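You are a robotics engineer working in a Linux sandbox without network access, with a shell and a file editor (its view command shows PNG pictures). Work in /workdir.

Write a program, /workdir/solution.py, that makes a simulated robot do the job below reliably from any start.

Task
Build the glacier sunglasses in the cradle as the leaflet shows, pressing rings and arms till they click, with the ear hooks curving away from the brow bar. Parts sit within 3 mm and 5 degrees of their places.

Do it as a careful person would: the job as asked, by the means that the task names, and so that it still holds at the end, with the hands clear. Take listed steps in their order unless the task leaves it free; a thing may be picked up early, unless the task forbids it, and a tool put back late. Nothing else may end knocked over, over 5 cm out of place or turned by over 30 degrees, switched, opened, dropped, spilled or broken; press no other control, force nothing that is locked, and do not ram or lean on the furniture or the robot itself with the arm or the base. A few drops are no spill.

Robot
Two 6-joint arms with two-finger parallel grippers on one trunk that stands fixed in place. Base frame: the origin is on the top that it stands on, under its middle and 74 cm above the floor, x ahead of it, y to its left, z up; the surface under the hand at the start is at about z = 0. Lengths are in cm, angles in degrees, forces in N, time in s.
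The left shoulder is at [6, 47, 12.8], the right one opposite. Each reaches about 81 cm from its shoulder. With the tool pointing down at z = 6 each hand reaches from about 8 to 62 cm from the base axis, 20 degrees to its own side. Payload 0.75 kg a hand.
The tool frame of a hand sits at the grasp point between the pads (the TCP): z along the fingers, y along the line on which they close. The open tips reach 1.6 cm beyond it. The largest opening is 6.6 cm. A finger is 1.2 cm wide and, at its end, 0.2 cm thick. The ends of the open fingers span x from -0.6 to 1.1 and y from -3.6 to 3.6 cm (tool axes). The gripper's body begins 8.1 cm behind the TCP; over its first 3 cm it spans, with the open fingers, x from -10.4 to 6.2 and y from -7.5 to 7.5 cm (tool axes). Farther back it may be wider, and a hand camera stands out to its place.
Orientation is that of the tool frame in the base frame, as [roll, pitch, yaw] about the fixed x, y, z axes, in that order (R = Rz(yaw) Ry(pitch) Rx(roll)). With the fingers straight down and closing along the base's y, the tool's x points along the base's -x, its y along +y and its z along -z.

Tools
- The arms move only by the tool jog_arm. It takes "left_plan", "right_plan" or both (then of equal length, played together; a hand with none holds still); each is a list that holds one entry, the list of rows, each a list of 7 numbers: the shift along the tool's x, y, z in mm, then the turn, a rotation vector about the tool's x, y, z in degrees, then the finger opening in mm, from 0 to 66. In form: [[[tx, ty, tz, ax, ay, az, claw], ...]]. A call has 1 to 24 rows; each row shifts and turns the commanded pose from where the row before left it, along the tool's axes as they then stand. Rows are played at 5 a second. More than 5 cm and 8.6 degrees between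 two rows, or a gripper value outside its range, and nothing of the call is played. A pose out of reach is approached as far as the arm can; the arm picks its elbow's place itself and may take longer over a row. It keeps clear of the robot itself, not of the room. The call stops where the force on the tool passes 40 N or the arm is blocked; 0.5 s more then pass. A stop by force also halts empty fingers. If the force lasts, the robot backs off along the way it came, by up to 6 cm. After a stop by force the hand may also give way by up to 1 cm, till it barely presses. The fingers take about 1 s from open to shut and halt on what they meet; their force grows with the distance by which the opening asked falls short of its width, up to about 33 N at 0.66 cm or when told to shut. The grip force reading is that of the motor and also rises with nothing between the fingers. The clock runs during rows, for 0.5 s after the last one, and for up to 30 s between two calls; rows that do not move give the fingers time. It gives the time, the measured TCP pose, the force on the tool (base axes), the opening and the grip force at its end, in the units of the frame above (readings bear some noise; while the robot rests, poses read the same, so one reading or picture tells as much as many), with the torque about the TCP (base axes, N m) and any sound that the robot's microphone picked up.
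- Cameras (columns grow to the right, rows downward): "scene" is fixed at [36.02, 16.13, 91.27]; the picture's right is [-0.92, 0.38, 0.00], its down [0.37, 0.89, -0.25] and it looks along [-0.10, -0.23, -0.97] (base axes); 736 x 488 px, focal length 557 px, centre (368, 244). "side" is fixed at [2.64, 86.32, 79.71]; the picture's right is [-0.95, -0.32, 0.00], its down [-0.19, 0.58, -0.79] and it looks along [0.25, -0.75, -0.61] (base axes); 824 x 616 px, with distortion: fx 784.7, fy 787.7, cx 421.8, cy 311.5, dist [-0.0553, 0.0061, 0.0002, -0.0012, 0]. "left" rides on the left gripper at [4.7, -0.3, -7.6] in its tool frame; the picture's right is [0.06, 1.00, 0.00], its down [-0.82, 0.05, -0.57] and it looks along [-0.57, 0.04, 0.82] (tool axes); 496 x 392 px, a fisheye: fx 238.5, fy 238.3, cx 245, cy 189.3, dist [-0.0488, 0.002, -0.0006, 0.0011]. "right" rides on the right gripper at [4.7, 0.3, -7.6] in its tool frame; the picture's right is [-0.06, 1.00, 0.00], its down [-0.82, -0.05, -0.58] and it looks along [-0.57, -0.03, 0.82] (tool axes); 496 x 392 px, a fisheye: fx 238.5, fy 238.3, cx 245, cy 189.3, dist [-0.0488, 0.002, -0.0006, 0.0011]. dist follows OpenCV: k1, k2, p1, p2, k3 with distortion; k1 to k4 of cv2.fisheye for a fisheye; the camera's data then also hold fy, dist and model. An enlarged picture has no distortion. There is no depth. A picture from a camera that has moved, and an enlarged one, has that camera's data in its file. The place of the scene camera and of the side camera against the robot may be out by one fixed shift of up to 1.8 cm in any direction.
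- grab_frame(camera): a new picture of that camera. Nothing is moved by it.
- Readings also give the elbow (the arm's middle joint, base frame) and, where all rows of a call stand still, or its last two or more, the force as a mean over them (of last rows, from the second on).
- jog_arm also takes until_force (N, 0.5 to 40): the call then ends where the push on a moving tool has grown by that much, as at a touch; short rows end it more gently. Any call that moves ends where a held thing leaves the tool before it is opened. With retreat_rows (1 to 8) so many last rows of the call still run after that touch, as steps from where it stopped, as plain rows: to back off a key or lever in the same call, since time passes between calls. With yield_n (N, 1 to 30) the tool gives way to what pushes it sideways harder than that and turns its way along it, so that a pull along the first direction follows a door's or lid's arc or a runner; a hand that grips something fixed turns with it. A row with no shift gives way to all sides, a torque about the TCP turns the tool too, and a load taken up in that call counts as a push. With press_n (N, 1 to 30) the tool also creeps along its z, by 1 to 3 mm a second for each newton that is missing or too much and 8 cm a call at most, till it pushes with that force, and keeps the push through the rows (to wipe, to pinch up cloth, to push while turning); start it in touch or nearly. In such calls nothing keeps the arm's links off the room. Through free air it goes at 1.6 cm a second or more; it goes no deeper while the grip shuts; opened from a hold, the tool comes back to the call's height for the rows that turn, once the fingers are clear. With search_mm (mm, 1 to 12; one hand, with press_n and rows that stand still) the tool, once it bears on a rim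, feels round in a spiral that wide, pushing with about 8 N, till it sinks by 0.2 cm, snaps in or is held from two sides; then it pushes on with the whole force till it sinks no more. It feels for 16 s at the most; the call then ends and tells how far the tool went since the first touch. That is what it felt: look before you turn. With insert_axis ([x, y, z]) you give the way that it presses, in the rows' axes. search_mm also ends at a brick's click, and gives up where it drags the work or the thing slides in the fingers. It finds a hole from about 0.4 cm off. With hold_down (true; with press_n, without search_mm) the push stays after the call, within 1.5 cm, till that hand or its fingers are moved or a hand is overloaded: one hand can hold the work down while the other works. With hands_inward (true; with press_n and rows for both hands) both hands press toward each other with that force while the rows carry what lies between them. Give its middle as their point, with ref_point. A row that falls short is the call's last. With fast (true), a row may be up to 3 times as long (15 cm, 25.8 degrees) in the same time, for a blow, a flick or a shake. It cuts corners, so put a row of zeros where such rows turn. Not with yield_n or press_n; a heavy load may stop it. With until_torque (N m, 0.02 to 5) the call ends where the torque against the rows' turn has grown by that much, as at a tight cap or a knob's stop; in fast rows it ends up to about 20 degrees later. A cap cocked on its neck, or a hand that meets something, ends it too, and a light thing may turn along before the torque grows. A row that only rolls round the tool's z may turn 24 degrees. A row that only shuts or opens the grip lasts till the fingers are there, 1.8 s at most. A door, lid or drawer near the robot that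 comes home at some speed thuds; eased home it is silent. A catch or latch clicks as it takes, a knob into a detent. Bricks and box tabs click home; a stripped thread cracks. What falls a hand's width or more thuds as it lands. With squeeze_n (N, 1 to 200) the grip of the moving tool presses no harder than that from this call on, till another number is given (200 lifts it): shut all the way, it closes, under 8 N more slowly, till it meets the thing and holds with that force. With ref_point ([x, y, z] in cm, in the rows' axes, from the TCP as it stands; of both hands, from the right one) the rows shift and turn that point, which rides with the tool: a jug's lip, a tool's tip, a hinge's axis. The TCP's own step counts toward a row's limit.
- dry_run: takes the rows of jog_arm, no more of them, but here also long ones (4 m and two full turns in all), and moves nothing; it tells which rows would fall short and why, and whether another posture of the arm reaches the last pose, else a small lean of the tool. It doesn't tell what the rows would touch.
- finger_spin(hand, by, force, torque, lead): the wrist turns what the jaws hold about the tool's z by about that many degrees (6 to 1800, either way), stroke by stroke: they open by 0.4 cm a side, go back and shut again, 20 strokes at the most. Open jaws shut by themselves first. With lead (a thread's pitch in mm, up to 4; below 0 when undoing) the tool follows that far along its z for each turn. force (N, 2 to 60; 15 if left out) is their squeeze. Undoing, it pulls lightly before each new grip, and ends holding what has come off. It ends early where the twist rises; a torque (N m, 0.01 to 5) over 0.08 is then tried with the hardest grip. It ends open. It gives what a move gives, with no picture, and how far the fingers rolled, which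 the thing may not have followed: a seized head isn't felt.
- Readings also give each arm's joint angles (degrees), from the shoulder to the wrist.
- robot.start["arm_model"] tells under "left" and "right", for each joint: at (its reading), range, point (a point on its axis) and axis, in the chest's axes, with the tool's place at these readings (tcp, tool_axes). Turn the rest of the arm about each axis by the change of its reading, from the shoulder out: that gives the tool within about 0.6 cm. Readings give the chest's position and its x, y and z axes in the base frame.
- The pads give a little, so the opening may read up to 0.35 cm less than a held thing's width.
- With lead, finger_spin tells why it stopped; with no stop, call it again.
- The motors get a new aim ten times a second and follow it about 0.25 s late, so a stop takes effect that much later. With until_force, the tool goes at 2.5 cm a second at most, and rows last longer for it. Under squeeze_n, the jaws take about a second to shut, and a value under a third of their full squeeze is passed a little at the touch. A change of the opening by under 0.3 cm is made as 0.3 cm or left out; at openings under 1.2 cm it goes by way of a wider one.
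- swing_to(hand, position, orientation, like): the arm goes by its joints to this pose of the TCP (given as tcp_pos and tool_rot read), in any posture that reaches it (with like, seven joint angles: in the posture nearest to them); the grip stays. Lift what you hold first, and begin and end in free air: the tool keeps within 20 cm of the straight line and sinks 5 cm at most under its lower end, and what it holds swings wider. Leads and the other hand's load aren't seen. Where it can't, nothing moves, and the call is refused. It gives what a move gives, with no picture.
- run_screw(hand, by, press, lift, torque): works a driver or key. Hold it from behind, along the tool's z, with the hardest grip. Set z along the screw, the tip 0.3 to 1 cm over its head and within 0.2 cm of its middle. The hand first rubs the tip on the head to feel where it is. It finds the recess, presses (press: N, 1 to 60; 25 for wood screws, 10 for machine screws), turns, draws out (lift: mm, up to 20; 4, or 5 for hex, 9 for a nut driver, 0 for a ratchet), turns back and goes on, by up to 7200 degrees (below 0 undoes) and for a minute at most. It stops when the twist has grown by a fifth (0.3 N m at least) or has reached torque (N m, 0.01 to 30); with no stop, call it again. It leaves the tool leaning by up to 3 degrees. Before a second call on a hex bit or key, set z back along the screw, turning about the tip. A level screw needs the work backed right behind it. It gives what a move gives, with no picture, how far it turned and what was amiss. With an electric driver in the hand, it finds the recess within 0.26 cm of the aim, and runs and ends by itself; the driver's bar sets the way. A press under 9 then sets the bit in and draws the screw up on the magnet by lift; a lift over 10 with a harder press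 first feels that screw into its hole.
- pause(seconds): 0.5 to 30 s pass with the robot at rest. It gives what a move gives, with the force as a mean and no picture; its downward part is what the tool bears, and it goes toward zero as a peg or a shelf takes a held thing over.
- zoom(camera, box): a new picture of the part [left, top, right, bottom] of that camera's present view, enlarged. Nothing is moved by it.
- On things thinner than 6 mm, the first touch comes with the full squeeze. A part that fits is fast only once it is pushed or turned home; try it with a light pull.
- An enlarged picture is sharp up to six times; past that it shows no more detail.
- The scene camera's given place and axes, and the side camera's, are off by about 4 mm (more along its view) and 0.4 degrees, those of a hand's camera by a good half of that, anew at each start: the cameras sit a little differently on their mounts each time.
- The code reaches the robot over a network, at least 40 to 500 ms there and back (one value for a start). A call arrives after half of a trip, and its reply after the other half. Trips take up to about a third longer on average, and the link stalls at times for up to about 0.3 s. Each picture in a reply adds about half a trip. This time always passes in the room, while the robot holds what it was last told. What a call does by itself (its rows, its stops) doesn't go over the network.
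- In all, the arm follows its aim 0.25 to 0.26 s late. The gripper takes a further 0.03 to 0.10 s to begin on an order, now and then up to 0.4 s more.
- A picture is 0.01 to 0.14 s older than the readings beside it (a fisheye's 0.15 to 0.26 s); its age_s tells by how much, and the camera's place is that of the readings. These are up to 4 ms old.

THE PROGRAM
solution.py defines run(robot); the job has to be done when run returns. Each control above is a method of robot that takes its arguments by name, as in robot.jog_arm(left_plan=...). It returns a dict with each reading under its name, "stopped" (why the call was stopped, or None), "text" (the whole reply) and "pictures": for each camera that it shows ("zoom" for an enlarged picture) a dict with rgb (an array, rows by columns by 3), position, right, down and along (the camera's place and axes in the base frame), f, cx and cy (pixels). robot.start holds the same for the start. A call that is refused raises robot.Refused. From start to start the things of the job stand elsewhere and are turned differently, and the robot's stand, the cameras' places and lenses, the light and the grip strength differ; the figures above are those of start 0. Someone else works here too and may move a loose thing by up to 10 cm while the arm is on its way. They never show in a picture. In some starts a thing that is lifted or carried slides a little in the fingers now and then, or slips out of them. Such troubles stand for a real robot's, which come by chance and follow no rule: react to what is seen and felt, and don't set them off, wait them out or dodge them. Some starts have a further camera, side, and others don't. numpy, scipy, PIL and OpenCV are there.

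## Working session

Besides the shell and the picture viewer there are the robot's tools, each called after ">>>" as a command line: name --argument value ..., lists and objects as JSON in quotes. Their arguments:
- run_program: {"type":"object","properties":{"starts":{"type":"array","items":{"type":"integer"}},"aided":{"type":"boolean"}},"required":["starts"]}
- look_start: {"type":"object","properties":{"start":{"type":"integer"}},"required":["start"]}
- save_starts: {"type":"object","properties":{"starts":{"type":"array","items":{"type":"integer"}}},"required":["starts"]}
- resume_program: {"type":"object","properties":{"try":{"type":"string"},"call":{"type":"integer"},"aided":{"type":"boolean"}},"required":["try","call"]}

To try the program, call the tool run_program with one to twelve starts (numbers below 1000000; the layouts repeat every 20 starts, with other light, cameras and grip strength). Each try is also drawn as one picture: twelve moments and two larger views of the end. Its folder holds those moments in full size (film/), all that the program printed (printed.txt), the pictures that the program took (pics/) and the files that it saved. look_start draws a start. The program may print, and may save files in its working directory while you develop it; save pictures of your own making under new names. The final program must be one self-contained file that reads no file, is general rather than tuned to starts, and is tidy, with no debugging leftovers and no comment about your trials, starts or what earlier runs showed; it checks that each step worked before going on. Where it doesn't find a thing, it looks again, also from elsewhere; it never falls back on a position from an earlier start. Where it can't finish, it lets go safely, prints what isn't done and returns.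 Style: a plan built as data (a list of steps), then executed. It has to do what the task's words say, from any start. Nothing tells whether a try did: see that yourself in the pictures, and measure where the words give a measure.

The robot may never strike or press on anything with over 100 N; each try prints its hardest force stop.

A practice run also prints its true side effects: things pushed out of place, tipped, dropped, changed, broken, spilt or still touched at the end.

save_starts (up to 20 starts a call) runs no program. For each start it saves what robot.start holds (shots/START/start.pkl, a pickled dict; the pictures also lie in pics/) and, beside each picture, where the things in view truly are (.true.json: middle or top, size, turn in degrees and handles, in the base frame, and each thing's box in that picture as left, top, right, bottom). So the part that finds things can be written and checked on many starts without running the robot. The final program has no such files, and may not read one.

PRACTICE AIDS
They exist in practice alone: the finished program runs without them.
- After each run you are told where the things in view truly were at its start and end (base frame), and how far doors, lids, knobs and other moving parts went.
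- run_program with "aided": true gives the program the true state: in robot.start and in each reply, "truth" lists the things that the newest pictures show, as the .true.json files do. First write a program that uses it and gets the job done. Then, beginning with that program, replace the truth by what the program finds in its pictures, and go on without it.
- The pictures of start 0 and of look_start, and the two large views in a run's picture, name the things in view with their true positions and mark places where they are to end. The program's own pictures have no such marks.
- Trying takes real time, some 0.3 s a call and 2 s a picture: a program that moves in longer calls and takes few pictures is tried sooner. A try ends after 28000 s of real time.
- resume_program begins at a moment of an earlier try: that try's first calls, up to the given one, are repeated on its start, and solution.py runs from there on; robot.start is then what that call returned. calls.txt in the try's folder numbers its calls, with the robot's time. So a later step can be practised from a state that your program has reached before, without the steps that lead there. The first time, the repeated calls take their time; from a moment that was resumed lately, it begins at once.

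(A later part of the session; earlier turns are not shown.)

```bash
cd /workdir && grep -v "look@\|advance" runs/021_start53/dev.txt | cut -c1-190 | sed -n 1,150p
```

```text
 =calibrate@17 [ 4.75 -0.34 -8.14]
 =calibrate@28 [ 4.33  0.23 -7.83]
search@30 frame missed 0
examine@37 frame [ 6.63 19.33  2.06]
    refit frame [0.01 -0.03 0.03 | 2.5 3.2 1.2] 229 0.87 3.5s TRUE 6.6 19.4 2.0 yaw -72 tilt 13 ERR -0.0 -0.0 0.1
 =examine@55 True [6.59 19.49 1.56 | 10.9 7.7 -71.4] TRUE 6.6 19.4 2.0 yaw -72 tilt 13 ERR -0.0 -0.0 0.1
search@55 shield missed 0
examine@62 shield [ 14.33 -15.     0.57]
    refit shield [0.08 -0.04 0.03 | -2.9 -2.7 -0.8] 86 0.91 1.5s TRUE 14.5 -15.3 0.5 yaw -7 tilt 90 ERR 0.1 0.0 0.0
 =examine@78 True [13.09 -14.97 0.51 | 74.3 60.5 60.6] TRUE 14.5 -15.3 0.5 yaw -7 tilt 90 ERR 0.1 0.0 0.0
search@78 shield missed 0
examine@85 shield [ 9.82 -8.36  2.12]
    refit shield [0.00 -0.06 -0.03 | -0.5 -0.2 2.1] 87 0.94 1.5s TRUE 9.9 -8.3 2.1 yaw -9 tilt 0 ERR 0.0 -0.0 0.0
 =examine@101 True [9.90 -8.31 0.62 | -0.0 0.5 170.5] TRUE 9.9 -8.3 2.1 yaw -9 tilt 0 ERR 0.0 -0.0 0.0
#### frame @101 t=146
 =first_leg@101 frame 1.4 left w5.5/0 goal
grip@103 frame [6.64 19.47 1.58 | 11.0 7.4 -71.4]
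 =behold@108 frame [6.61 19.48 1.55 | 11.0 8.2 -71.4] TRUE 6.6 19.4 2.0 yaw -72 tilt 13 ERR 0.0 -0.1 0.1
 =behold@114 frame [6.61 19.49 1.53 | 11.0 8.3 -71.4] TRUE 6.6 19.4 2.0 yaw -72 tilt 13 ERR 0.0 -0.0 0.1
 =grip@120 [0.04 -0.03 0.00 | 0.0 0.0 -0.0] F4 w5.40 c0
 =behold@128 frame [0.01 -0.00 0.00 | 0.3 -0.5 1.5] TRUE 6.8 19.6 3.8 yaw -73 tilt 13 ERR 0.1 -0.1 0.1
 =behold@134 frame [0.03 -0.01 -0.01 | 0.2 -0.4 1.5] TRUE 0.1 -0.2 7.3 yaw 0 tilt 1 ERR 0.0 -0.0 0.1
 =behold@142 frame [0.03 -0.01 -0.03 | 0.1 -0.1 1.5] TRUE 0.0 -0.1 5.2 yaw 1 tilt 0 ERR -0.0 -0.0 0.1
    refit frame [-0.00 -0.00 -0.00 | 0.0 -0.0 -0.0] 574 0.89 7.4s TRUE 0.0 -0.1 5.2 yaw 1 tilt 0 ERR -0.0 -0.0 0.1
    refit cradle [0.00 0.01 0.00 | -0.0 0.0 -0.0] 451 0.91 2.5s 
 =behold@153 frame [0.02 0.01 -0.03 | 0.2 0.1 1.6] TRUE 0.1 0.1 4.0 yaw 0 tilt 0 ERR -0.0 -0.1 0.1
 =behold@162 frame [0.02 0.00 -0.03 | 0.2 0.2 1.6] TRUE 0.0 0.1 4.1 yaw 0 tilt 0 ERR -0.0 -0.1 0.0
 =behold@174 frame [0.02 0.00 -0.03 | 0.2 0.4 1.6] TRUE 0.1 0.0 4.1 yaw 0 tilt 0 ERR -0.0 -0.1 0.1
 =behold@183 frame [0.03 0.00 -0.03 | 0.2 0.5 1.6] TRUE 0.0 0.1 4.2 yaw 0 tilt 0 ERR -0.0 -0.1 0.1
 =line_up@183 2 [-0.01 0.01 1.04 | 0.0 -0.1 0.0]
 =ease [0.01 -0.14 2.70 | -0.5 -0.2 -0.3] F1 w5.40 c0
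let_go@190 left F1 w5.40 c0
 =behold@205 frame [-0.02 -0.11 2.67 | 0.0 -0.2 0.0] TRUE 0.0 -0.1 3.2 yaw 0 tilt 0 ERR -0.0 -0.0 0.1
    refit frame [-0.00 0.00 0.00 | 0.0 -0.0 0.0] 447 0.93 3.6s TRUE 0.0 -0.1 3.2 yaw 0 tilt 0 ERR -0.0 -0.0 0.1
 =gauge@205 frame [-0.02 -0.11 2.67 | 0.0 -0.1 0.1] TRUE 0.0 -0.1 3.2 yaw 0 tilt 0 ERR -0.0 -0.0 0.1
DONE frame [-0.02 -0.11 2.64 | 0.0 -0.0 0.1] TRUE 0.0 -0.1 3.2 yaw 0 tilt 0 ERR -0.0 -0.0 0.0
#### left lens @205 t=351
 =first_leg@205 lens 0.5 left w4.5/0 goal
 =first_leg@205 lens 0.5 left w4.5/0 goal
 =first_leg@205 lens 0.5 left w4.5/0 goal
grip@207 lens [-2.06 12.49 1.80 | 0.1 -1.2 -0.0]
 =behold@213 lens [-2.05 12.51 1.83 | -0.2 -0.8 -0.1] TRUE -2.1 12.5 1.9 yaw 0 tilt 0 ERR 0.0 0.0 0.0
 =behold@220 lens [-2.06 12.53 1.81 | -0.5 -0.8 0.1] TRUE -2.1 12.5 1.9 yaw 0 tilt 0 ERR 0.0 0.0 0.0
 =grip@224 [0.02 -0.00 0.03 | -0.0 -0.2 0.1] F4 w4.44 c0
 =behold@231 lens [-0.03 -0.00 -0.03 | 0.3 1.4 0.1] TRUE -2.1 12.6 3.0 yaw 0 tilt 0 ERR -0.0 -0.0 -0.0
 =behold@236 lens [0.00 -0.01 -0.08 | -0.0 1.6 -0.1] TRUE 0.0 3.8 6.9 yaw 1 tilt 1 ERR 0.0 -0.1 0.1
PRINT 243 left lens: the lens slipped out of the left hand
search@245 lens missed 0
examine@245 lens [-0.03  3.46  2.94]
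    refit lens [-0.16 0.08 0.29 | 3.6 6.5 1.8] 90 0.85 0.9s TRUE -0.2 3.6 3.2 yaw 1 tilt 8 ERR 0.0 -0.1 0.0
 =examine@265 True [-0.20 3.55 3.13 | 3.6 6.5 1.8] TRUE -0.2 3.6 3.2 yaw 1 tilt 8 ERR 0.0 -0.1 0.0
#### left lens @265 t=459
true_up@265 lens
 =behold@270 lens [-0.18 3.67 0.53 | 3.9 6.2 1.5] TRUE -0.2 3.6 3.2 yaw 1 tilt 8 ERR 0.0 -0.0 0.1
 =behold@276 lens [-0.18 3.66 0.53 | 3.6 6.2 1.3] TRUE -0.2 3.6 3.2 yaw 1 tilt 8 ERR 0.0 -0.1 0.1
 =behold@302 lens [-0.21 3.65 0.42 | 3.0 5.5 0.5] TRUE 0.0 3.5 3.2 yaw 3 tilt 8 ERR 0.0 -0.0 -0.0
    refit lens [-0.01 -0.02 0.06 | 0.1 1.9 0.4] 113 0.83 1.0s TRUE 0.0 3.5 3.2 yaw 3 tilt 8 ERR 0.0 -0.0 0.1
 =gauge@302 lens [-0.21 3.63 0.48 | 3.1 7.4 1.0] TRUE 0.0 3.5 3.2 yaw 3 tilt 8 ERR 0.0 -0.0 0.1
PRINT 302 left lens: the lens is not in its place
search@303 lens missed 0
examine@303 lens [0.2  3.44 2.97]
    refit lens [-0.18 0.06 0.27 | 1.7 7.7 1.3] 75 0.82 0.8s TRUE 0.0 3.5 3.2 yaw 3 tilt 8 ERR 0.0 0.0 0.0
 =examine@321 True [0.03 3.50 3.14 | 1.9 7.5 0.1] TRUE 0.0 3.5 3.2 yaw 3 tilt 8 ERR 0.0 0.0 0.0
#### left lens @321 t=557
true_up@321 lens
 =behold@326 lens [-0.21 3.60 0.54 | 2.3 7.6 1.7] TRUE 0.0 3.5 3.2 yaw 3 tilt 8 ERR 0.0 -0.0 0.1
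 =behold@332 lens [-0.20 3.59 0.55 | 1.9 7.0 1.9] TRUE 0.0 3.5 3.2 yaw 3 tilt 8 ERR 0.0 -0.0 0.1
 =behold@363 lens [-0.21 3.63 0.41 | 3.2 6.2 0.2] TRUE -0.0 3.5 3.2 yaw 3 tilt 8 ERR 0.5 -0.2 0.0
    refit lens [-0.01 -0.03 0.11 | -0.5 4.2 2.1] 132 0.86 1.0s TRUE -0.0 3.5 3.2 yaw 3 tilt 8 ERR 0.5 -0.2 0.1
 =gauge@363 lens [-0.20 3.59 0.53 | 2.7 10.3 2.5] TRUE -0.0 3.5 3.2 yaw 3 tilt 8 ERR 0.5 -0.2 0.1
PRINT 363 left lens: the lens is not in its place
search@364 frame missed 0
examine@364 frame [ 0.21 -0.09  3.24]
    refit frame [0.34 -0.25 0.03 | 0.1 -0.8 -3.2] 208 0.83 4.4s TRUE 0.1 -0.1 3.2 yaw -1 tilt 0 ERR 0.4 -0.3 0.1
 =examine@380 True [0.55 -0.35 2.67 | 0.1 -0.8 -3.4] TRUE 0.1 -0.1 3.2 yaw -1 tilt 0 ERR 0.4 -0.3 0.1
    refit cradle [0.24 -0.10 0.00 | 0.0 0.0 -1.8] 273 0.91 1.3s 
search@380 lens missed 0
examine@380 lens [0.77 3.25 2.94]
    refit lens [-0.18 0.04 0.34 | 0.9 9.6 2.9] 88 0.89 0.8s TRUE -0.0 3.5 3.2 yaw 3 tilt 8 ERR 0.6 -0.2 0.1
 =examine@396 True [0.59 3.30 3.18 | 1.2 9.6 -0.5] TRUE -0.0 3.5 3.2 yaw 3 tilt 8 ERR 0.6 -0.2 0.1
#### left lens @396 t=698
true_up@396 lens
 =behold@401 lens [-0.20 3.59 0.57 | 1.5 8.3 2.8] TRUE -0.0 3.5 3.2 yaw 3 tilt 8 ERR 0.6 -0.2 0.1
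 =behold@407 lens [-0.20 3.59 0.56 | 1.2 7.1 3.0] TRUE -0.0 3.5 3.2 yaw 3 tilt 8 ERR 0.6 -0.2 0.1
 =behold@428 lens [-0.21 3.64 0.43 | 2.6 5.5 0.3] TRUE 0.1 3.5 3.2 yaw 1 tilt 8 ERR 0.6 -0.3 -0.0
    refit lens [-0.01 -0.03 0.10 | 0.1 3.8 2.2] 133 0.88 1.1s TRUE 0.1 3.5 3.2 yaw 1 tilt 8 ERR 0.6 -0.3 0.1
 =gauge@428 lens [-0.20 3.60 0.53 | 2.8 9.3 2.6] TRUE 0.1 3.5 3.2 yaw 1 tilt 8 ERR 0.6 -0.3 0.1
PRINT 428 left lens: the lens is not in its place
search@429 lens missed 0
examine@429 lens [0.89 3.2  2.94]
    refit lens [-0.19 0.05 0.35 | 0.9 9.6 2.7] 88 0.90 0.8s TRUE 0.1 3.5 3.2 yaw 1 tilt 8 ERR 0.6 -0.2 0.1
 =examine@449 True [0.70 3.26 3.19 | 1.2 9.6 -0.9] TRUE 0.1 3.5 3.2 yaw 1 tilt 8 ERR 0.6 -0.2 0.1
#### left lens @449 t=788
true_up@449 lens
 =behold@454 lens [-0.21 3.59 0.56 | 1.8 8.4 3.1] TRUE 0.1 3.5 3.2 yaw 1 tilt 8 ERR 0.6 -0.3 0.1
 =behold@460 lens [-0.20 3.60 0.52 | 1.8 7.1 3.0] TRUE 0.1 3.5 3.2 yaw 1 tilt 8 ERR 0.6 -0.3 0.1
 =behold@483 lens [-0.20 3.64 0.41 | 3.5 6.1 0.2] TRUE 0.1 3.5 3.2 yaw 3 tilt 8 ERR 0.6 -0.3 -0.0
    refit lens [-0.00 -0.03 0.11 | -0.3 4.1 -0.1] 137 0.89 1.0s TRUE 0.1 3.5 3.2 yaw 3 tilt 8 ERR 0.6 -0.3 0.1
 =gauge@483 lens [-0.19 3.60 0.52 | 3.1 10.2 0.2] TRUE 0.1 3.5 3.2 yaw 3 tilt 8 ERR 0.6 -0.3 0.1
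PRINT 483 left lens: the lens is not in its place
search@484 lens missed 0
examine@484 lens [0.94 3.16 2.96]
    refit lens [-0.18 0.02 0.33 | 3.5 9.9 0.0] 79 0.81 0.9s TRUE 0.1 3.5 3.2 yaw 3 tilt 8 ERR 0.7 -0.3 0.1
 =examine@504 True [0.76 3.20 3.19 | 3.3 9.3 -4.0] TRUE 0.1 3.5 3.2 yaw 3 tilt 8 ERR 0.7 -0.3 0.1
#### left lens @504 t=889
true_up@504 lens
 =behold@509 lens [-0.20 3.60 0.55 | 3.1 8.3 -0.1] TRUE 0.1 3.5 3.2 yaw 3 tilt 8 ERR 0.6 -0.3 0.1
 =behold@515 lens [-0.20 3.60 0.53 | 2.4 7.2 -0.1] TRUE 0.1 3.5 3.2 yaw 3 tilt 8 ERR 0.6 -0.3 0.1
 =behold@542 lens [-0.19 3.63 0.39 | 3.2 6.4 0.2] TRUE 0.1 3.5 3.2 yaw 4 tilt 8 ERR 1.0 -0.5 0.0
    refit lens [-0.01 -0.03 0.12 | 0.1 3.5 1.7] 132 0.87 0.9s TRUE 0.1 3.5 3.2 yaw 4 tilt 8 ERR 1.0 -0.5 0.2
 =gauge@542 lens [-0.19 3.59 0.51 | 3.3 9.9 2.0] TRUE 0.1 3.5 3.2 yaw 4 tilt 8 ERR 1.0 -0.5 0.2
PRINT 542 left lens: the lens is not in its place
search@543 frame missed 0
examine@543 frame [ 0.84 -0.38  3.24]
    refit frame [0.24 -0.25 0.05 | 0.1 -0.5 -2.8] 212 0.82 4.4s TRUE 0.1 -0.1 3.2 yaw -2 tilt 0 ERR 0.9 -0.5 0.1
 =examine@559 True [1.06 -0.64 2.69 | 0.0 -0.5 -5.6] TRUE 0.1 -0.1 3.2 yaw -2 tilt 0 ERR 0.9 -0.5 0.1
    refit cradle [0.12 -0.08 0.00 | 0.0 0.0 -1.0] 269 0.91 1.4s 
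search@559 lens missed 0
examine@559 lens [1.41 2.94 2.94]
    refit lens [-0.16 0.03 0.34 | 1.1 9.8 2.0] 93 0.91 1.0s TRUE 0.1 3.5 3.2 yaw 4 tilt 8 ERR 1.2 -0.5 0.1
 =examine@575 True [1.26 2.99 3.18 | 1.6 9.8 -3.6] TRUE 0.1 3.5 3.2 yaw 4 tilt 8 ERR 1.2 -0.5 0.1
#### left lens @575 t=1027
true_up@575 lens
 =behold@580 lens [-0.19 3.58 0.59 | 1.8 8.7 1.8] TRUE 0.1 3.5 3.2 yaw 4 tilt 8 ERR 1.2 -0.6 0.1
 =behold@586 lens [-0.19 3.59 0.55 | 1.8 8.3 1.4] TRUE 0.1 3.5 3.2 yaw 4 tilt 8 ERR 1.2 -0.6 0.1
 =behold@608 lens [-0.01 3.57 0.21 | 1.6 0.6 -0.0] TRUE 0.0 3.6 2.9 yaw 1 tilt 0 ERR 1.3 -0.5 0.1
    refit lens [0.00 0.00 0.00 | -0.3 0.3 -1.5] 99 0.83 1.0s TRUE 0.0 3.6 2.9 yaw 1 tilt 0 ERR 1.3 -0.5 0.1
 =gauge@608 lens [-0.01 3.58 0.22 | 1.3 0.9 -1.6] TRUE 0.0 3.6 2.9 yaw 1 tilt 0 ERR 1.3 -0.5 0.1
DONE left lens [-0.01 3.58 0.20 | 0.0 0.0 -1.6] TRUE 0.0 3.6 2.9 yaw 1 tilt 0 ERR 1.3 -0.5 0.0
#### right lens @608 t=1082
 =first_leg@608 lens 0.7 left w4.5/12 goal
grip@612 lens [-2.00 21.56 1.83 | -2.1 0.6 0.1]
 =behold@617 lens [-2.05 21.52 1.81 | 0.6 1.1 -0.0] TRUE -4.5 21.7 1.9 yaw 4 tilt 0 ERR 2.5 -0.2 0.0
 =behold@625 lens [-2.07 21.53 1.84 | 1.1 0.8 0.0] TRUE -4.5 21.7 1.9 yaw 4 tilt 0 ERR 2.4 -0.2 0.0
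 =grip@635 [-0.13 -0.01 0.05 | 0.0 -0.1 -0.1] F2 w4.44 c0
 =behold@642 lens [0.05 -0.01 -0.08 | 0.2 -0.0 0.0] TRUE -4.6 21.7 3.0 yaw 4 tilt 1 ERR 2.5 -0.2 0.1
 =behold@647 lens [0.06 -0.01 -0.07 | -0.2 -0.4 0.2] TRUE -0.1 -3.6 7.1 yaw -2 tilt 3 ERR 0.8 -0.5 0.1
 =behold@658 lens [0.04 -0.00 -0.04 | -0.1 -0.8 0.2] TRUE -0.1 -3.5 5.1 yaw -2 tilt 2 ERR 0.8 -0.5 0.0
    refit lens [0.01 -0.02 -0.03 | -0.7 -0.3 -0.1] 106 0.93 1.1s TRUE -0.1 -3.5 5.1 yaw -2 tilt 2 ERR 0.8 -0.6 0.0
 =behold@667 lens [0.02 -0.00 0.04 | -0.0 -1.6 0.2] TRUE -0.2 -3.5 3.9 yaw -2 tilt 1 ERR 0.8 -0.5 0.0
 =line_up@667 2 [-0.02 -0.02 0.98 | 0.0 -0.1 0.1]
 =ease [0.58 -4.05 3.59 | 0.0 -0.1 -5.4] F4 w4.44 c0
let_go@668 left F4 w4.44 c0
 =behold@682 lens [-0.07 -3.59 0.18 | -0.4 -1.0 0.1] TRUE -0.2 -3.5 2.9 yaw -2 tilt 0 ERR 0.8 -0.5 0.0
    refit lens [-0.02 0.01 0.00 | -0.3 -0.4 1.4] 74 0.80 1.1s TRUE -0.2 -3.5 2.9 yaw -2 tilt 0 ERR 0.8 -0.5 0.0
 =gauge@682 lens [-0.09 -3.58 0.18 | -0.7 -1.4 1.5] TRUE -0.2 -3.5 2.9 yaw -2 tilt 0 ERR 0.8 -0.5 0.0
DONE right lens [-0.09 -3.58 0.20 | -0.0 -0.0 1.5] TRUE -0.2 -3.5 2.9 yaw -2 tilt 0 ERR 0.8 -0.5 0.0
#### left ring @682 t=1227
 =first_leg@682 ring 0.4 right w5.3/12 goal
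 =first_leg@682 ring 0.4 right w5.3/12 goal
```

```bash
cd /workdir && cat an41.py an20.py an40.py dev.py replay.py tail_dev.py | cut -c1-200
```

```text
from dev import *
import sys
ims=[]
for run in sys.argv[1:]:
    R,F=pictures(run); p=picture(R,F,1); s=Shot(p,Body('camera',None,camera_pose(p)))
    B=board_in([s]); print(run,tw(B))
    xs, ys = np.arange(0, 61), np.arange(-50, 51)
    w=wood_on(s,grid(xs,ys)); w=cv2.resize(((w.T+.5)*255).astype(np.uint8),None,fx=7,fy=8,interpolation=cv2.INTER_NEAREST)[::-1,::-1]
    ims.append(np.hstack([s.rgb[:,:,::-1].astype(np.uint8),cv2.resize(np.dstack([w]*3),(707,s.rgb.shape[0]))]))
cv2.imwrite('pics/m1.png',np.vstack(ims))
from dev import *
import sys
run=sys.argv[1]; a,b=int(sys.argv[2]),int(sys.argv[3])
R=replies(run)
for n in range(a,b+1):
    name,kw,r=R[n]
    side='left' if 'left_plan' in kw else 'right' if 'right_plan' in kw else None
    if name=='jog_arm':
        rows=np.array(kw[side+'_plan'][0]); print(n,side,len(rows),rows[:,:3].sum(0).round(1),'open',rows[-1,6],'->',r[side+'_tcp_pos'],'w',r[side+'_grip_width'],'gf',r[side+'_grip_force'],'F',r[side+
from dev import *
import sys
R=replies(sys.argv[1]); last=None
for n in range(int(sys.argv[2]),int(sys.argv[3])):
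    name,kw,rep=R[n]; tr=rep.get('truth') or []
    f=[(t['name'][-5:],t['centre'],t['yaw'],t.get('tilt')) for t in tr if t['name'] in('glacier frame','dark lens','frame cradle','small parts board') and (t['name']!='dark lens' or t['centre'][2]>2.3
    if f and name=='grab_frame' and f!=last: print(n,*f); last=f
import glob,os,pickle
exec(''.join(open(f).read()+'\n' for f in sorted(glob.glob('/workdir/src/[a-z]_*.py'))))
from mont import mont
def load(run):
    L=pickle.load(open(f'runs/{run}/log.pkl','rb'))
    return L,[e for e in L if 'png' in e]
def img(e): return cv2.imdecode(e['png'],1)
def pic(e): return dict(e['pic'],rgb=img(e)[:,:,::-1])
def campose(p): return pose(p['position'],nearest_rotation(np.array([p['right'],p['down'],p['along']]).T))
def eul(r): return Rotation.from_euler('xyz',r,degrees=True).as_matrix()
def rd(r,h): return pose(r[h+'_tcp_pos'],eul(r[h+'_tool_rot']))
def overlay(shot,F=None,k=1,bodies=None):
    im=np.ascontiguousarray(shot.rgb[:,:,::-1]).astype(np.uint8)
    im=cv2.resize(im,None,fx=k,fy=k,interpolation=cv2.INTER_CUBIC) if k!=1 else im
    pt=lambda a:(int(((a[0]+.5)*k-.5)*16),int(((a[1]+.5)*k-.5)*16))
    for b in F or []:
        if not b.matched: continue
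        sm=outline_samples(shot,b,F,9)
        if not len(sm['P']): continue
        uv=shot.pixels(apply(b.T,sm['P'])); miss=np.nan_to_num(find_edges(shot,uv,sm['normal'],sm['weights'],np.full(len(uv),4.)),nan=1e3)
        for a,m in zip(uv,miss): cv2.circle(im,pt(a),20,(0,255,0) if abs(m)<1.5 else (255,0,255) if abs(m)<500 else (0,0,255),-1,cv2.LINE_AA,4)
    for b in bodies or []:
        V=inv(shot.camera.T)@b.T; e=b.shape.outline(inv(V)[:3,3])
        for i,j,_ in e:
            Q=apply(V,np.linspace(b.shape.corners[i],b.shape.corners[j],8))
            if (Q[:,2]>.3).all(): cv2.polylines(im,[np.clip([pt(a) for a in shot.project(Q)],-1e6,1e6).astype(np.int32)],False,(255,255,0),1,cv2.LINE_AA,4)
    return im
np.set_printoptions(precision=3,suppress=True,linewidth=160)
def replies(run):
    f=open(f'/workdir/runs/{run}/replies.pkl','rb'); out=[]
    try:
        while True: out.append(pickle.load(f))
    except EOFError: return out
class Replay: pass
def state(path):
    u=type('U',(pickle.Unpickler,),dict(persistent_load=lambda s,i:SHAPES[i[1]] if i[0]=='shape' else None if i[0]=='robot' else globals()[i[1]]))
    return upgrade(u(open('/workdir/runs/'+path,'rb')).load())
def tw(T):
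    d=untwist(T); return '[%.2f %.2f %.2f | %.1f %.1f %.1f]'%(*d[:3],*np.degrees(d[3:]))
def nearest(scene,hand,q,width=None):
    out=[]
    ol=hand.outline_at(q,hand.width if width is None else width); nm=['f+','f-','palm','fore']
    if hand.held: ol.append((hand.held.shape,hand.true_pose(q)@hand.held.local)); nm.append('held')
    for b in scene.fixtures+scene.parts+hand.partner.bodies:
        if b is hand.held: continue
        for n,(s,T) in zip(nm,ol): out.append((round(separation(s,T,b.shape,b.T,5),2),n,b.name))
    return sorted(out)[:3]
def pictures(run):
    """call number -> picture (with rgb), for zoom calls and grab_frame calls"""
    R=replies(run); fs=sorted(f for f in glob.glob(f'runs/{run}/pics/*.png') if not os.path.basename(f).startswith('000'))
    fs.sort(key=lambda f:int(os.path.basename(f).split('_')[0]))
    ns=[n for n in range(1,len(R)) if R[n][0] in('zoom','grab_frame')]
    return R,dict(zip(ns,fs))
def picture(R,F,n):
    p=list(R[n][2]['pictures'].values())[0]; return dict(p,rgb=cv2.imread(F[n])[:,:,::-1])

def upgrade(job):
    sc=job.scene
    if not hasattr(sc,'cradle'):
        sc.cradle=Body('cradle',SHAPES['cradle'],freedom=np.array([1,1,0.02,0.02,0.02,1])); sc.cradle.loosen(.1,.5); sc.parts.insert(0,sc.cradle); job.parts['cradle']=sc.cradle; job.setbacks=Counter()
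        f=job.parts.get('frame')
        if f and f.parent is sc.board: f.parent=sc.cradle
    if not hasattr(sc,'ghosts'): sc.ghosts={}; sc.cradle.freedom=LEVEL
    for p in sc.stock:
        if np.shape(p.freedom)==(6,) and np.allclose(p.freedom,LEVEL): p.freedom=LEVEL
    return job
"""replay.py RUN N END : run the present code on recorded replies from state_N"""
import sys,os,glob,pickle
os.chdir('/workdir')
src=''.join(open(f).read()+'\n' for f in sorted(glob.glob('/workdir/src/[a-z]_*.py')))+open('tail_dev.py').read()+open('tail_log.py').read()
import dev
run_,N,END=sys.argv[1],int(sys.argv[2]),int(sys.argv[3])
R,F=dev.pictures(run_)
class Fake:
    Refused=ValueError
    def __init__(s): s.n=N; s.start=dict(R[0],t=5) if N else R[0]
    def __getattr__(s,name):
        def call(**kw):
            while True:
                s.n+=1
                if s.n>END: raise SystemExit
                if R[s.n][0]==name: break
                if R[s.n][0]!='jog_arm':
                    if name=='jog_arm': s.n-=1; return s.last
                    print('diverged',s.n,name,R[s.n][0]); raise SystemExit
            r=R[s.n][2]
            if name in('zoom','grab_frame'):
                k=list(r['pictures'])[0]; r=dict(r,pictures={k:dict(r['pictures'][k],rgb=dev.cv2.imread('/workdir/'+F[s.n])[:,:,::-1])})
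            else: s.last=r
            return r
        return call
exec(src)
RESUME=f'{run_}/state_{N}.pkl'
os.makedirs('/tmp/replay',exist_ok=True); os.chdir('/tmp/replay')
if len(sys.argv)>4: exec(open('/workdir/'+sys.argv[4]).read())
run(Fake())
# ---- development harness (never part of the final program) ----
import pickle,os,io,time,traceback
np.set_printoptions(precision=2,suppress=True,linewidth=160)
class Recorder:
    def __init__(s,robot): s.r=robot; s.start=robot.start; s.Refused=robot.Refused; s.n=0; s.forces=[]; s.t=robot.start.get('t',0); s.f=open('replies.pkl','wb'); pickle.dump(robot.start,s.f)
    def __getattr__(s,name):
        def call(**kw):
            r=getattr(s.r,name)(**kw); s.n+=1; s.t=r.get('t',s.t); s.last=r; s.truth=r.get('truth',s.__dict__.get('truth'))
            if name=='jog_arm': s.forces.append({h:r[h+'_ft_force'][2] for h in('left','right')})
            slim=dict(r,pictures={k:{a:b for a,b in p.items() if a!='rgb'} for k,p in r.get('pictures',{}).items()})
            pickle.dump((name,kw,slim),s.f); s.f.flush(); return r
        return call
class Saver(pickle.Pickler):
    def persistent_id(s,o):
        if isinstance(o,Shape): return ('shape',[k for k,v in SHAPES.items() if v is o][0])
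        if type(o).__name__ in('Recorder','Replay'): return ('robot',)
        if isinstance(o,type) and globals().get(o.__name__) is o and o.__name__ in MINE: return ('class',o.__name__)
        if callable(o) and getattr(o,'__globals__',None) is globals(): return ('class',o.__name__)
MINE=('Body','Hand','Scene','Chain','Grasp','Step','Job','Seat','Shot','Meeting','Leg','Fit')
def dump_state(o,path):
    with open(path,'wb') as f: Saver(f).dump(o)
def load_state(path,robot):
    u=type('U',(pickle.Unpickler,),dict(persistent_load=lambda s,i:SHAPES[i[1]] if i[0]=='shape' else robot if i[0]=='robot' else globals()[i[1]]))
    return upgrade(u(open(path,'rb')).load())
def overlay(shot,F=None,k=1,bodies=None):
    im=np.ascontiguousarray(shot.rgb[:,:,::-1]).astype(np.uint8)
    im=cv2.resize(im,None,fx=k,fy=k,interpolation=cv2.INTER_CUBIC) if k!=1 else im
    pt=lambda a:(int(((a[0]+.5)*k-.5)*16),int(((a[1]+.5)*k-.5)*16))
    for b in F or []:
        if not b.matched: continue
        sm=outline_samples(shot,b,F,9)
        if not len(sm['P']): continue
        uv=shot.pixels(apply(b.T,sm['P'])); miss=np.nan_to_num(find_edges(shot,uv,sm['normal'],sm['weights'],np.full(len(uv),4.)),nan=1e3)
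        for a,m in zip(uv,miss): cv2.circle(im,pt(a),20,(0,255,0) if abs(m)<1.5 else (255,0,255) if abs(m)<500 else (0,0,255),-1,cv2.LINE_AA,4)
    for b in bodies or []:
        V=inv(shot.camera.T)@b.T; e=b.shape.outline(inv(V)[:3,3])
        for i,j,_ in e:
            Q=apply(V,np.linspace(b.shape.corners[i],b.shape.corners[j],8))
            if (Q[:,2]>.3).all(): cv2.polylines(im,[np.clip([pt(a) for a in shot.project(Q)],-1e6,1e6).astype(np.int32)],False,(255,255,0),1,cv2.LINE_AA,4)
    return im
def tw(T):
    d=untwist(T); return '[%.2f %.2f %.2f | %.1f %.1f %.1f]'%(*d[:3],*np.degrees(d[3:]))
LOG=[None]
def say(*a):
    if LOG[0] is None: LOG[0]=open('dev.txt','w')
    print(*a,file=LOG[0],flush=True)
_study=Scene.study
def study(self,shots):
    before=[h.tool.T for h,_ in shots]; t=time.process_time(); F=_study(self,shots); n=self.robot.n
    os.makedirs('fits',exist_ok=True)
    for k,(h,s) in enumerate(shots): cv2.imwrite(f'fits/{n:04d}_{k}.jpg',overlay(s,self.bodies()),[1,88])
    seen={id(h):(h,b) for (h,_),b in zip(shots,before)}
    say(f'  look@{n} t={self.robot.t:.0f} {time.process_time()-t:.1f}s',*[h.side[0]+tw(inv(b)@h.tool.T) for h,b in seen.values()],' '.join(f'{b.name[:2]}{F.found.get(b,0)}/{k}' for b,k in F.sought.ite
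    self.last=[(s.rgb.astype(np.uint8),s.f,s.centre,s.fisheye,s.camera.T) for _,s in shots]; return F
Scene.study=study

NAMES={'glacier frame':'frame','dark lens':'lens','lens ring':'ring','temple arm':'arm','side shield':'shield','ear hook':'hook'}
def true_of(robot,part):
    tr=robot.__dict__.get('truth') or []; c=[t for t in tr if t['name']=='frame cradle']
    if c: robot.origin=np.array([*c[0]['centre'][:2],0]); robot.yaw=c[0]['yaw']+90
    o=robot.__dict__.get('origin'); L=[t for t in tr if NAMES.get(t['name'])==part.name]
    if o is None or not L: return ''
    R=turn(Z,-robot.yaw); t=min(L,key=lambda t:np.linalg.norm(R@(t['centre']-o)-part.middle))
    c=R@(t['centre']-o); f=lambda v:' '.join('%.1f'%x for x in v)
    return f"TRUE {f(c)} yaw {t['yaw']+90-robot.yaw:.0f} tilt {t.get('tilt')} ERR {f(part.middle-c)}"

def upgrade(job):
    sc=job.scene
    if not hasattr(sc,'cradle'):
        sc.cradle=Body('cradle',SHAPES['cradle'],freedom=np.array([1,1,0.02,0.02,0.02,1])); sc.cradle.loosen(.1,.5); sc.parts.insert(0,sc.cradle); job.parts['cradle']=sc.cradle; job.setbacks=Counter()
        f=job.parts.get('frame')
        if f and f.parent is sc.board: f.parent=sc.cradle
    if not hasattr(sc,'ghosts'): sc.ghosts={}; sc.cradle.freedom=LEVEL
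    for p in sc.stock:
        if np.shape(p.freedom)==(6,) and np.allclose(p.freedom,LEVEL): p.freedom=LEVEL
    return job
```

```bash
cd /workdir && python an20.py 021_start53 262 302 | cut -c1-200; python an40.py 021_start53 262 610 | cut -c1-260 | head -40
```

```text
266 left 2 [0. 0. 0.] open 66.0 -> [27.86, 2.5, 11.32] w 6.6 gf 0.0 F [2.5, -6.0, -0.8]  []
267 left 10 [-32.1 -23.2  35.1] open 66.0 -> [32.94, 4.3, 9.08] w 6.6 gf 0.1 F [-2.7, 5.0, -2.8]  []
271 left 2 [0. 0. 0.] open 62.0 -> [32.92, 4.19, 9.12] w 6.19 gf 0.0 F [-1.7, 2.2, -0.6]  []
272 left 16 [-1.6 -2.6 22.6] open 62.0 -> [33.25, 4.04, 7.72] w 6.19 gf 0.0 F [1.7, -3.2, 3.6]  []
273 left 17 [-1.2  1.3  8.8] open 62.0 -> [33.13, 4.24, 6.88] w 6.19 gf 0.1 F [-1.4, 0.3, 2.8]  []
277 left 16 [ 0.1 -0.4 12.4] open 62.0 -> [33.2, 4.13, 5.71] w 6.19 gf 0.1 F [1.6, -1.1, 3.7]  []
278 left 18 [-0.2  1.2  1. ] open 62.0 -> [33.05, 4.33, 5.4] w 6.19 gf 0.2 F [3.3, -3.3, 3.3]  []
279 left 19 [ 1.2 -0.5 -2. ] open 62.0 -> [33.14, 4.12, 5.75] w 6.19 gf 0.1 F [1.8, -2.4, 4.1]  []
280 left 18 [-0.2  0.3  0.7] open 62.0 -> [33.08, 4.18, 5.6] w 6.19 gf 0.0 F [2.0, -1.5, 3.1]  []
281 left 2 [ 0.  -0.1  1.3] open 62.0 -> [33.1, 4.12, 5.57] w 6.19 gf 0.1 F [1.8, -2.4, 4.8]  []
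282 left 2 [ 0.  -0.1  1. ] open 62.0 -> [33.07, 4.13, 5.49] w 6.19 gf 0.1 F [1.9, -3.0, 3.5]  []
283 left 2 [0. 0. 0.] open 0.0 -> [32.48, 4.02, 5.21] w 2.52 gf 8.7 F [-3.2, 2.4, 3.3]  []
284 left 2 [0. 0. 0.] open 39.2 -> [32.84, 4.27, 5.22] w 3.91 gf 0.1 F [-1.8, 3.4, 1.6]  []
285 left 3 [ 0.3  0.4 -7. ] open 39.2 -> [32.77, 4.37, 5.32] w 3.91 gf 0.0 F [-6.6, 8.2, -2.4]  []
286 left 3 [ 0.8 -0.2 -6.9] open 39.2 -> [32.86, 4.31, 5.61] w 3.91 gf 0.1 F [-2.9, 5.7, -4.0]  []
287 left 3 [ 0.6  0.4 -6. ] open 39.2 -> [32.89, 4.23, 5.85] w 3.91 gf 0.0 F [7.2, -9.8, -2.0]  []
288 left 2 [ 0.1  0.5 -3.7] open 39.2 -> [32.83, 4.31, 6.02] w 3.91 gf 0.0 F [0.7, -0.1, -6.0]  []
289 left 2 [ 0.4  0.  -2.7] open 39.2 -> [32.88, 4.3, 6.41] w 3.91 gf 0.1 F [5.5, -9.9, -3.4]  []
290 left 2 [0. 0. 0.] open 66.0 -> [32.86, 4.22, 6.5] w 6.6 gf 0.0 F [4.7, -7.0, -3.4]  []
291 left 4 [  0.5   0.4 -10. ] open 66.0 -> [32.78, 4.29, 7.2] w 6.6 gf 0.1 F [0.2, -1.3, -5.6]  []
292 left 4 [ 0.7 -0.3 -8. ] open 66.0 -> [32.85, 4.25, 8.08] w 6.6 gf 0.1 F [0.5, -0.3, -6.8]  []
293 right 3 [ -3.4   0.4 -20.9] open 66.0 -> [26.33, -29.09, 22.45] w 6.6 gf 0.1 F [-3.1, -3.3, -5.5]  []
294 right 24 [   2.7  313.2 -118.5] open 66.0 -> [10.53, 2.37, 22.61] w 6.6 gf 0.0 F [4.3, -15.5, -3.8]  []
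295 right 1 [0. 0. 0.] open 66.0 -> [10.56, 2.38, 22.65] w 6.6 gf 0.1 F [3.8, -15.0, -2.9]  []
296 right 9 [  0.7   3.4 100.3] open 66.0 -> [10.61, 2.61, 22.54] w 6.6 gf 0.0 F [-1.4, 8.6, 7.0]  []
297 right 2 [0. 0. 0.] open 66.0 -> [10.67, 2.59, 22.41] w 6.6 gf 0.2 F [-1.3, 10.1, 5.6]  []
262 ('frame', [32.9, -0.4, 3.2], -90.0, 0) (' lens', [32.7, 3.3, 3.2], -89.0, 8) ('radle', [32.9, -0.3, 1.9], -90.0, 0) ('board', [35.4, -0.2, 1.7], -90.0, 0)
299 ('frame', [33.3, -0.6, 3.2], -91.0, 0) (' lens', [33.2, 3.0, 3.2], -87.0, 8) ('radle', [33.2, -0.5, 1.9], -90.0, 0) ('board', [35.6, -0.5, 1.7], -90.0, 0)
360 ('frame', [33.9, -1.0, 3.2], -93.0, 0) (' lens', [33.9, 2.6, 3.2], -89.0, 8) ('radle', [33.8, -0.9, 1.9], -92.0, 0) ('board', [35.8, -0.6, 1.7], -90.0, 0)
425 ('frame', [34.3, -1.3, 3.2], -94.0, 0) (' lens', [34.4, 2.4, 3.2], -91.0, 8) ('radle', [34.2, -1.1, 1.9], -92.0, 0) ('board', [36.2, -0.9, 1.7], -90.0, 0)
480 ('frame', [34.9, -1.6, 3.2], -95.0, 0) (' lens', [35.1, 2.0, 3.2], -90.0, 8) ('radle', [34.8, -1.5, 1.9], -93.0, 0) ('board', [36.7, -1.2, 1.7], -91.0, 0)
539 ('frame', [35.6, -2.0, 3.2], -97.0, 0) (' lens', [35.9, 1.6, 3.2], -91.0, 8) ('radle', [35.5, -1.9, 1.9], -95.0, 0) ('board', [37.0, -1.4, 1.7], -91.0, 0)
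605 ('frame', [36.1, -2.1, 3.2], -98.0, 0) (' lens', [36.6, 1.4, 2.9], -95.0, 0) ('radle', [36.2, -2.2, 1.9], -96.0, 0) ('board', [37.7, -1.8, 1.7], -92.0, 0)
```

```bash
cd /workdir && grep -H -A8 "^true_up.* lens" runs/01[5-9]*/dev.txt runs/02*/dev.txt | grep -v "look@\|advance" | grep "true_up\|behold" | awk '/true_up/{print; getline; print}' | cut -c1-200 | grep -v start53; echo; for s in 41 42 45 49 50 52 54 55 57; do echo "== $s"; grep "PRINT" runs/021_start$s/dev.txt | cut -c1-120; done
```

```text
runs/018_start22/dev.txt:true_up@1219 lens
runs/018_start22/dev.txt- =behold@1225 lens [-0.08 -3.55 0.51 | 2.3 7.0 100.7] TRUE -0.1 -3.4 3.1 yaw -40 tilt 6 ERR -0.3 0.4 0.2
runs/018_start31/dev.txt:true_up@294 lens
runs/018_start31/dev.txt- =behold@299 lens [-0.02 3.72 0.56 | 3.7 -1.2 -0.2] TRUE 0.0 3.7 3.2 yaw 0 tilt 6 ERR -0.1 -0.0 0.1
runs/018_start31/dev.txt:true_up@344 lens
runs/018_start31/dev.txt- =behold@349 lens [-0.01 3.72 0.52 | 4.0 -2.1 0.3] TRUE 0.0 3.7 3.2 yaw 3 tilt 6 ERR -0.0 0.1 0.1

== 41
PRINT 267 left lens: the lens slipped out of the left hand
PRINT 964 left shield: the shield is not in its place
PRINT 1278 The sunglasses are built.
== 42
PRINT 254 left lens: the frame slipped out of the right hand
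PRINT 1593 The sunglasses are built.
== 45
PRINT 508 right ring: the ring does not go straight down
PRINT 1191 The sunglasses are built.
== 49
PRINT 265 left lens: the lens does not go straight down
PRINT 1275 The sunglasses are built.
== 50
PRINT 1158 The sunglasses are built.
== 52
PRINT 408 left ring: the ring does not go straight down
PRINT 1270 The sunglasses are built.
== 54
PRINT 1203 The sunglasses are built.
== 55
PRINT 195 left lens: the lens slipped out of the left hand
PRINT 415 left ring: the ring does not go straight down
PRINT 910 left shield: the shield is not in its place
PRINT 1247 The sunglasses are built.
== 57
PRINT 810 left shield: the shield is not in its place
PRINT 1142 The sunglasses are built.
```

```bash
cd /workdir && show(){ echo "=== $1 $2"; grep -v "look@" runs/021_start$1/dev.txt | grep -B$3 -A$4 "PRINT $2 " | cut -c1-150; }; show 41 964 9 7; show 55 910 9 7; show 57 810 9 7; show 45 508 5 4; show 52 408 5 4; show 55 415 5 4; show 49 265 5 4
```

```text
=== 41 964
 =behold@945 shield [0.10 -0.01 -0.33 | 0.0 -1.0 -0.0] TRUE 0.4 6.9 6.0 yaw 181 tilt 1 ERR 0.2 0.0 0.2
 =advance@949 -1.0 0.83 False F8 w0.86 c4
 =ease [0.59 6.88 4.05 | -0.2 0.1 -179.2] F3 w0.86 c4
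let_go@950 left F3 w0.86 c4
 =advance@955 1.0 1.00 True F-7 w2.22 c4
 =advance@959 1.0 1.50 True F-7 w6.59 c4
 =behold@964 shield [-0.01 -0.01 0.96 | -0.1 -0.4 -179.9] TRUE 0.4 6.9 5.3 yaw 181 tilt 0 ERR 0.2 -0.0 0.2
    refit shield [-0.05 -0.00 0.21 | -0.1 -0.9 -0.0] 58 0.84 0.8s TRUE 0.4 6.9 5.3 yaw 181 tilt 0 ERR 0.2 -0.0 0.4
 =gauge@964 shield [0.05 -0.01 1.19 | -2.0 -0.3 -180.0] TRUE 0.4 6.9 5.3 yaw 181 tilt 0 ERR 0.2 -0.0 0.5
PRINT 964 left shield: the shield is not in its place
search@965 shield missed 0
examine@965 shield [0.57 6.87 5.39]
    refit shield [0.06 -0.02 -0.01 | 0.0 -0.1 -0.0] 76 0.87 1.5s TRUE 0.4 6.9 5.3 yaw 181 tilt 0 ERR 0.1 -0.0 0.1
 =examine@981 True [0.51 6.89 3.89 | 0.2 0.1 -178.9] TRUE 0.4 6.9 5.3 yaw 181 tilt 0 ERR 0.1 -0.0 0.1
#### right shield @981 t=1664
 =first_leg@981 shield 0.6 right w0.9/15 goal
grip@984 shield [8.49 -15.06 0.63 | 0.5 -1.2 -179.9]
=== 55 910
 =behold@893 shield [-0.08 -0.00 -0.08 | -0.0 1.4 -0.1] TRUE 0.9 7.2 6.0 yaw -1 tilt 0 ERR 0.1 0.1 0.1
 =advance@897 -1.0 0.67 True F4 w0.86 c4
 =ease [1.00 7.28 3.86 | 0.1 -0.1 179.6] F4 w0.86 c4
let_go@897 left F4 w0.86 c4
 =advance@901 0.8 1.00 True F-6 w2.26 c4
 =advance@905 0.8 1.50 True F-7 w6.59 c4
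 =behold@910 shield [-0.02 0.01 0.82 | 1.5 0.1 -179.1] TRUE 1.0 7.2 5.3 yaw -1 tilt 0 ERR -0.1 0.1 0.1
    refit shield [-0.00 -0.00 0.02 | -0.0 1.7 0.1] 65 0.88 0.7s TRUE 1.0 7.2 5.3 yaw -1 tilt 0 ERR -0.2 0.1 0.1
 =gauge@910 shield [0.00 0.01 0.85 | 7.6 0.2 -178.9] TRUE 1.0 7.2 5.3 yaw -1 tilt 0 ERR -0.2 0.1 0.1
PRINT 910 left shield: the shield is not in its place
search@911 shield missed 0
examine@911 shield [0.93 7.28 5.4 ]
    refit shield [-0.07 -0.01 -0.03 | -0.0 -0.2 0.9] 76 0.89 1.8s TRUE 1.0 7.2 5.3 yaw -1 tilt 0 ERR 0.0 0.1 0.1
 =examine@928 True [1.01 7.29 3.87 | 0.1 0.0 179.4] TRUE 1.0 7.2 5.3 yaw -1 tilt 0 ERR 0.0 0.1 0.1
#### right shield @928 t=1814
 =first_leg@928 shield 0.8 right w0.9/15 goal
grip@930 shield [11.24 -15.40 0.64 | 0.8 -1.5 -126.8]
=== 57 810
 =behold@792 shield [0.14 -0.01 -0.06 | 0.1 -0.9 -0.1] TRUE 0.4 7.0 5.9 yaw 2 tilt 1 ERR 0.2 -0.1 0.2
 =advance@796 -1.0 0.69 False F11 w0.85 c4
 =ease [0.64 6.97 4.01 | -0.1 0.3 -178.8] F2 w0.85 c4
let_go@797 left F2 w0.85 c4
 =advance@802 1.0 1.00 True F-4 w2.24 c4
 =advance@805 1.0 1.50 True F-7 w6.60 c4
 =behold@810 shield [0.02 0.03 0.95 | -0.2 -0.1 -179.7] TRUE 0.5 7.0 5.3 yaw 2 tilt 0 ERR 0.1 -0.1 0.2
    refit shield [-0.02 -0.00 0.09 | -0.1 -0.4 -0.0] 54 0.84 0.7s TRUE 0.5 7.0 5.3 yaw 2 tilt 0 ERR 0.1 -0.1 0.3
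 =gauge@810 shield [0.05 0.03 1.08 | -1.3 0.0 -179.7] TRUE 0.5 7.0 5.3 yaw 2 tilt 0 ERR 0.2 -0.1 0.4
PRINT 810 left shield: the shield is not in its place
search@811 shield missed 0
examine@811 shield [0.59 6.89 5.42]
    refit shield [0.04 -0.05 -0.05 | 0.3 -0.0 0.5] 83 0.93 1.5s TRUE 0.5 7.0 5.3 yaw 2 tilt 0 ERR 0.0 -0.1 0.1
 =examine@825 True [0.55 6.94 3.87 | 0.1 -0.4 -178.5] TRUE 0.5 7.0 5.3 yaw 2 tilt 0 ERR 0.0 -0.1 0.1
#### right shield @825 t=1483
 =first_leg@825 shield 0.6 right w0.9/15 goal
grip@828 shield [8.50 -15.05 0.63 | -0.5 -0.3 0.1]
=== 45 508
    refit ring [-0.00 0.00 -0.00 | -0.0 0.2 0.3] 228 0.83 3.3s TRUE -0.1 -3.6 4.7 yaw 1 tilt 1 ERR -0.0 -0.1 -0.0
 =behold@503 ring [0.10 -0.00 0.09 | -0.5 2.8 -0.1] TRUE 0.1 -3.6 3.9 yaw 1 tilt 0 ERR -0.0 -0.0 0.0
 =line_up@503 2 [0.01 -0.04 0.63 | -0.1 0.1 -0.1]
 =advance@508 -1.0 0.38 True F4 w5.20 c1
 =ease [0.15 -3.57 3.29 | 0.3 -0.1 1.5] F4 w5.20 c1
PRINT 508 right ring: the ring does not go straight down
 =advance@514 1.0 1.50 True F-4 w5.20 c1
#### right ring @514 t=1132
 =first_leg@514 ring 0.2 right w5.2/3 goal
 =behold@521 ring [0.09 0.00 0.09 | -0.1 2.3 -0.2] TRUE 0.0 -3.8 5.9 yaw 1 tilt 1 ERR 0.1 0.0 -0.0
=== 52 408
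 =behold@398 ring [0.11 -0.01 -0.05 | 0.2 -3.4 -0.4] TRUE 0.0 3.5 4.0 yaw 0 tilt 0 ERR -0.0 0.1 0.0
 =behold@404 ring [0.11 -0.01 -0.05 | 0.2 -3.4 -0.6] TRUE -0.1 3.5 3.9 yaw 0 tilt 0 ERR -0.0 0.0 0.0
 =line_up@404 2 [0.04 0.03 0.64 | 0.3 0.1 -0.4]
 =advance@408 -1.0 0.39 True F3 w5.22 c0
 =ease [-0.09 3.62 3.17 | 0.6 -0.1 1.0] F3 w5.22 c0
PRINT 408 left ring: the ring does not go straight down
 =advance@415 1.0 1.50 True F-6 w5.22 c0
#### left ring @415 t=800
 =first_leg@415 ring 0.3 right w5.2/9 goal
 =behold@422 ring [0.11 -0.00 -0.04 | 0.3 -3.5 -0.8] TRUE 0.0 3.5 6.7 yaw 0 tilt 0 ERR -0.1 0.0 -0.0
=== 55 415
 =behold@400 ring [0.03 -0.01 0.06 | 0.3 -2.6 2.7] TRUE 0.1 3.8 3.9 yaw 2 tilt 1 ERR -0.1 -0.1 -0.0
 =behold@412 ring [0.04 -0.01 0.05 | 0.7 -3.1 2.5] TRUE -0.2 3.5 4.1 yaw 4 tilt 1 ERR -0.0 -0.0 0.1
 =line_up@412 2 [-0.02 0.03 0.86 | 0.7 -0.5 0.1]
 =advance@415 -1.0 0.61 True F4 w5.22 c0
 =ease [-0.17 3.55 3.31 | 0.9 -0.6 1.6] F4 w5.22 c0
PRINT 415 left ring: the ring does not go straight down
 =advance@422 1.0 1.50 True F-1 w5.22 c0
#### left ring @422 t=807
 =first_leg@422 ring 0.3 right w5.2/9 goal
 =behold@428 ring [0.03 -0.00 0.06 | 0.7 -3.0 2.6] TRUE -0.2 3.4 6.4 yaw 4 tilt 1 ERR -0.1 -0.0 -0.0
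=== 49 265
 =behold@252 lens [0.08 -0.01 -0.13 | 0.1 1.2 0.0] TRUE 0.0 3.5 4.0 yaw 0 tilt 0 ERR 0.0 -0.0 0.1
 =behold@262 lens [0.07 -0.01 -0.14 | 0.1 1.6 -0.1] TRUE 0.1 3.6 3.8 yaw 0 tilt 2 ERR -0.0 -0.1 0.2
 =line_up@262 2 [0.04 0.02 1.05 | -0.2 -0.2 0.1]
 =advance@265 -1.0 0.23 True F3 w4.45 c0
 =ease [0.13 3.43 3.60 | -0.5 -0.3 0.2] F3 w4.45 c0
PRINT 265 left lens: the lens does not go straight down
 =advance@271 1.0 1.50 True F-5 w4.45 c0
#### left lens @271 t=484
 =first_leg@271 lens 0.3 left w4.5/2 goal
 =behold@277 lens [0.06 -0.01 -0.12 | 0.0 1.6 -0.1] TRUE 0.0 3.7 5.9 yaw 0 tilt 3 ERR 0.1 -0.1 0.1
```

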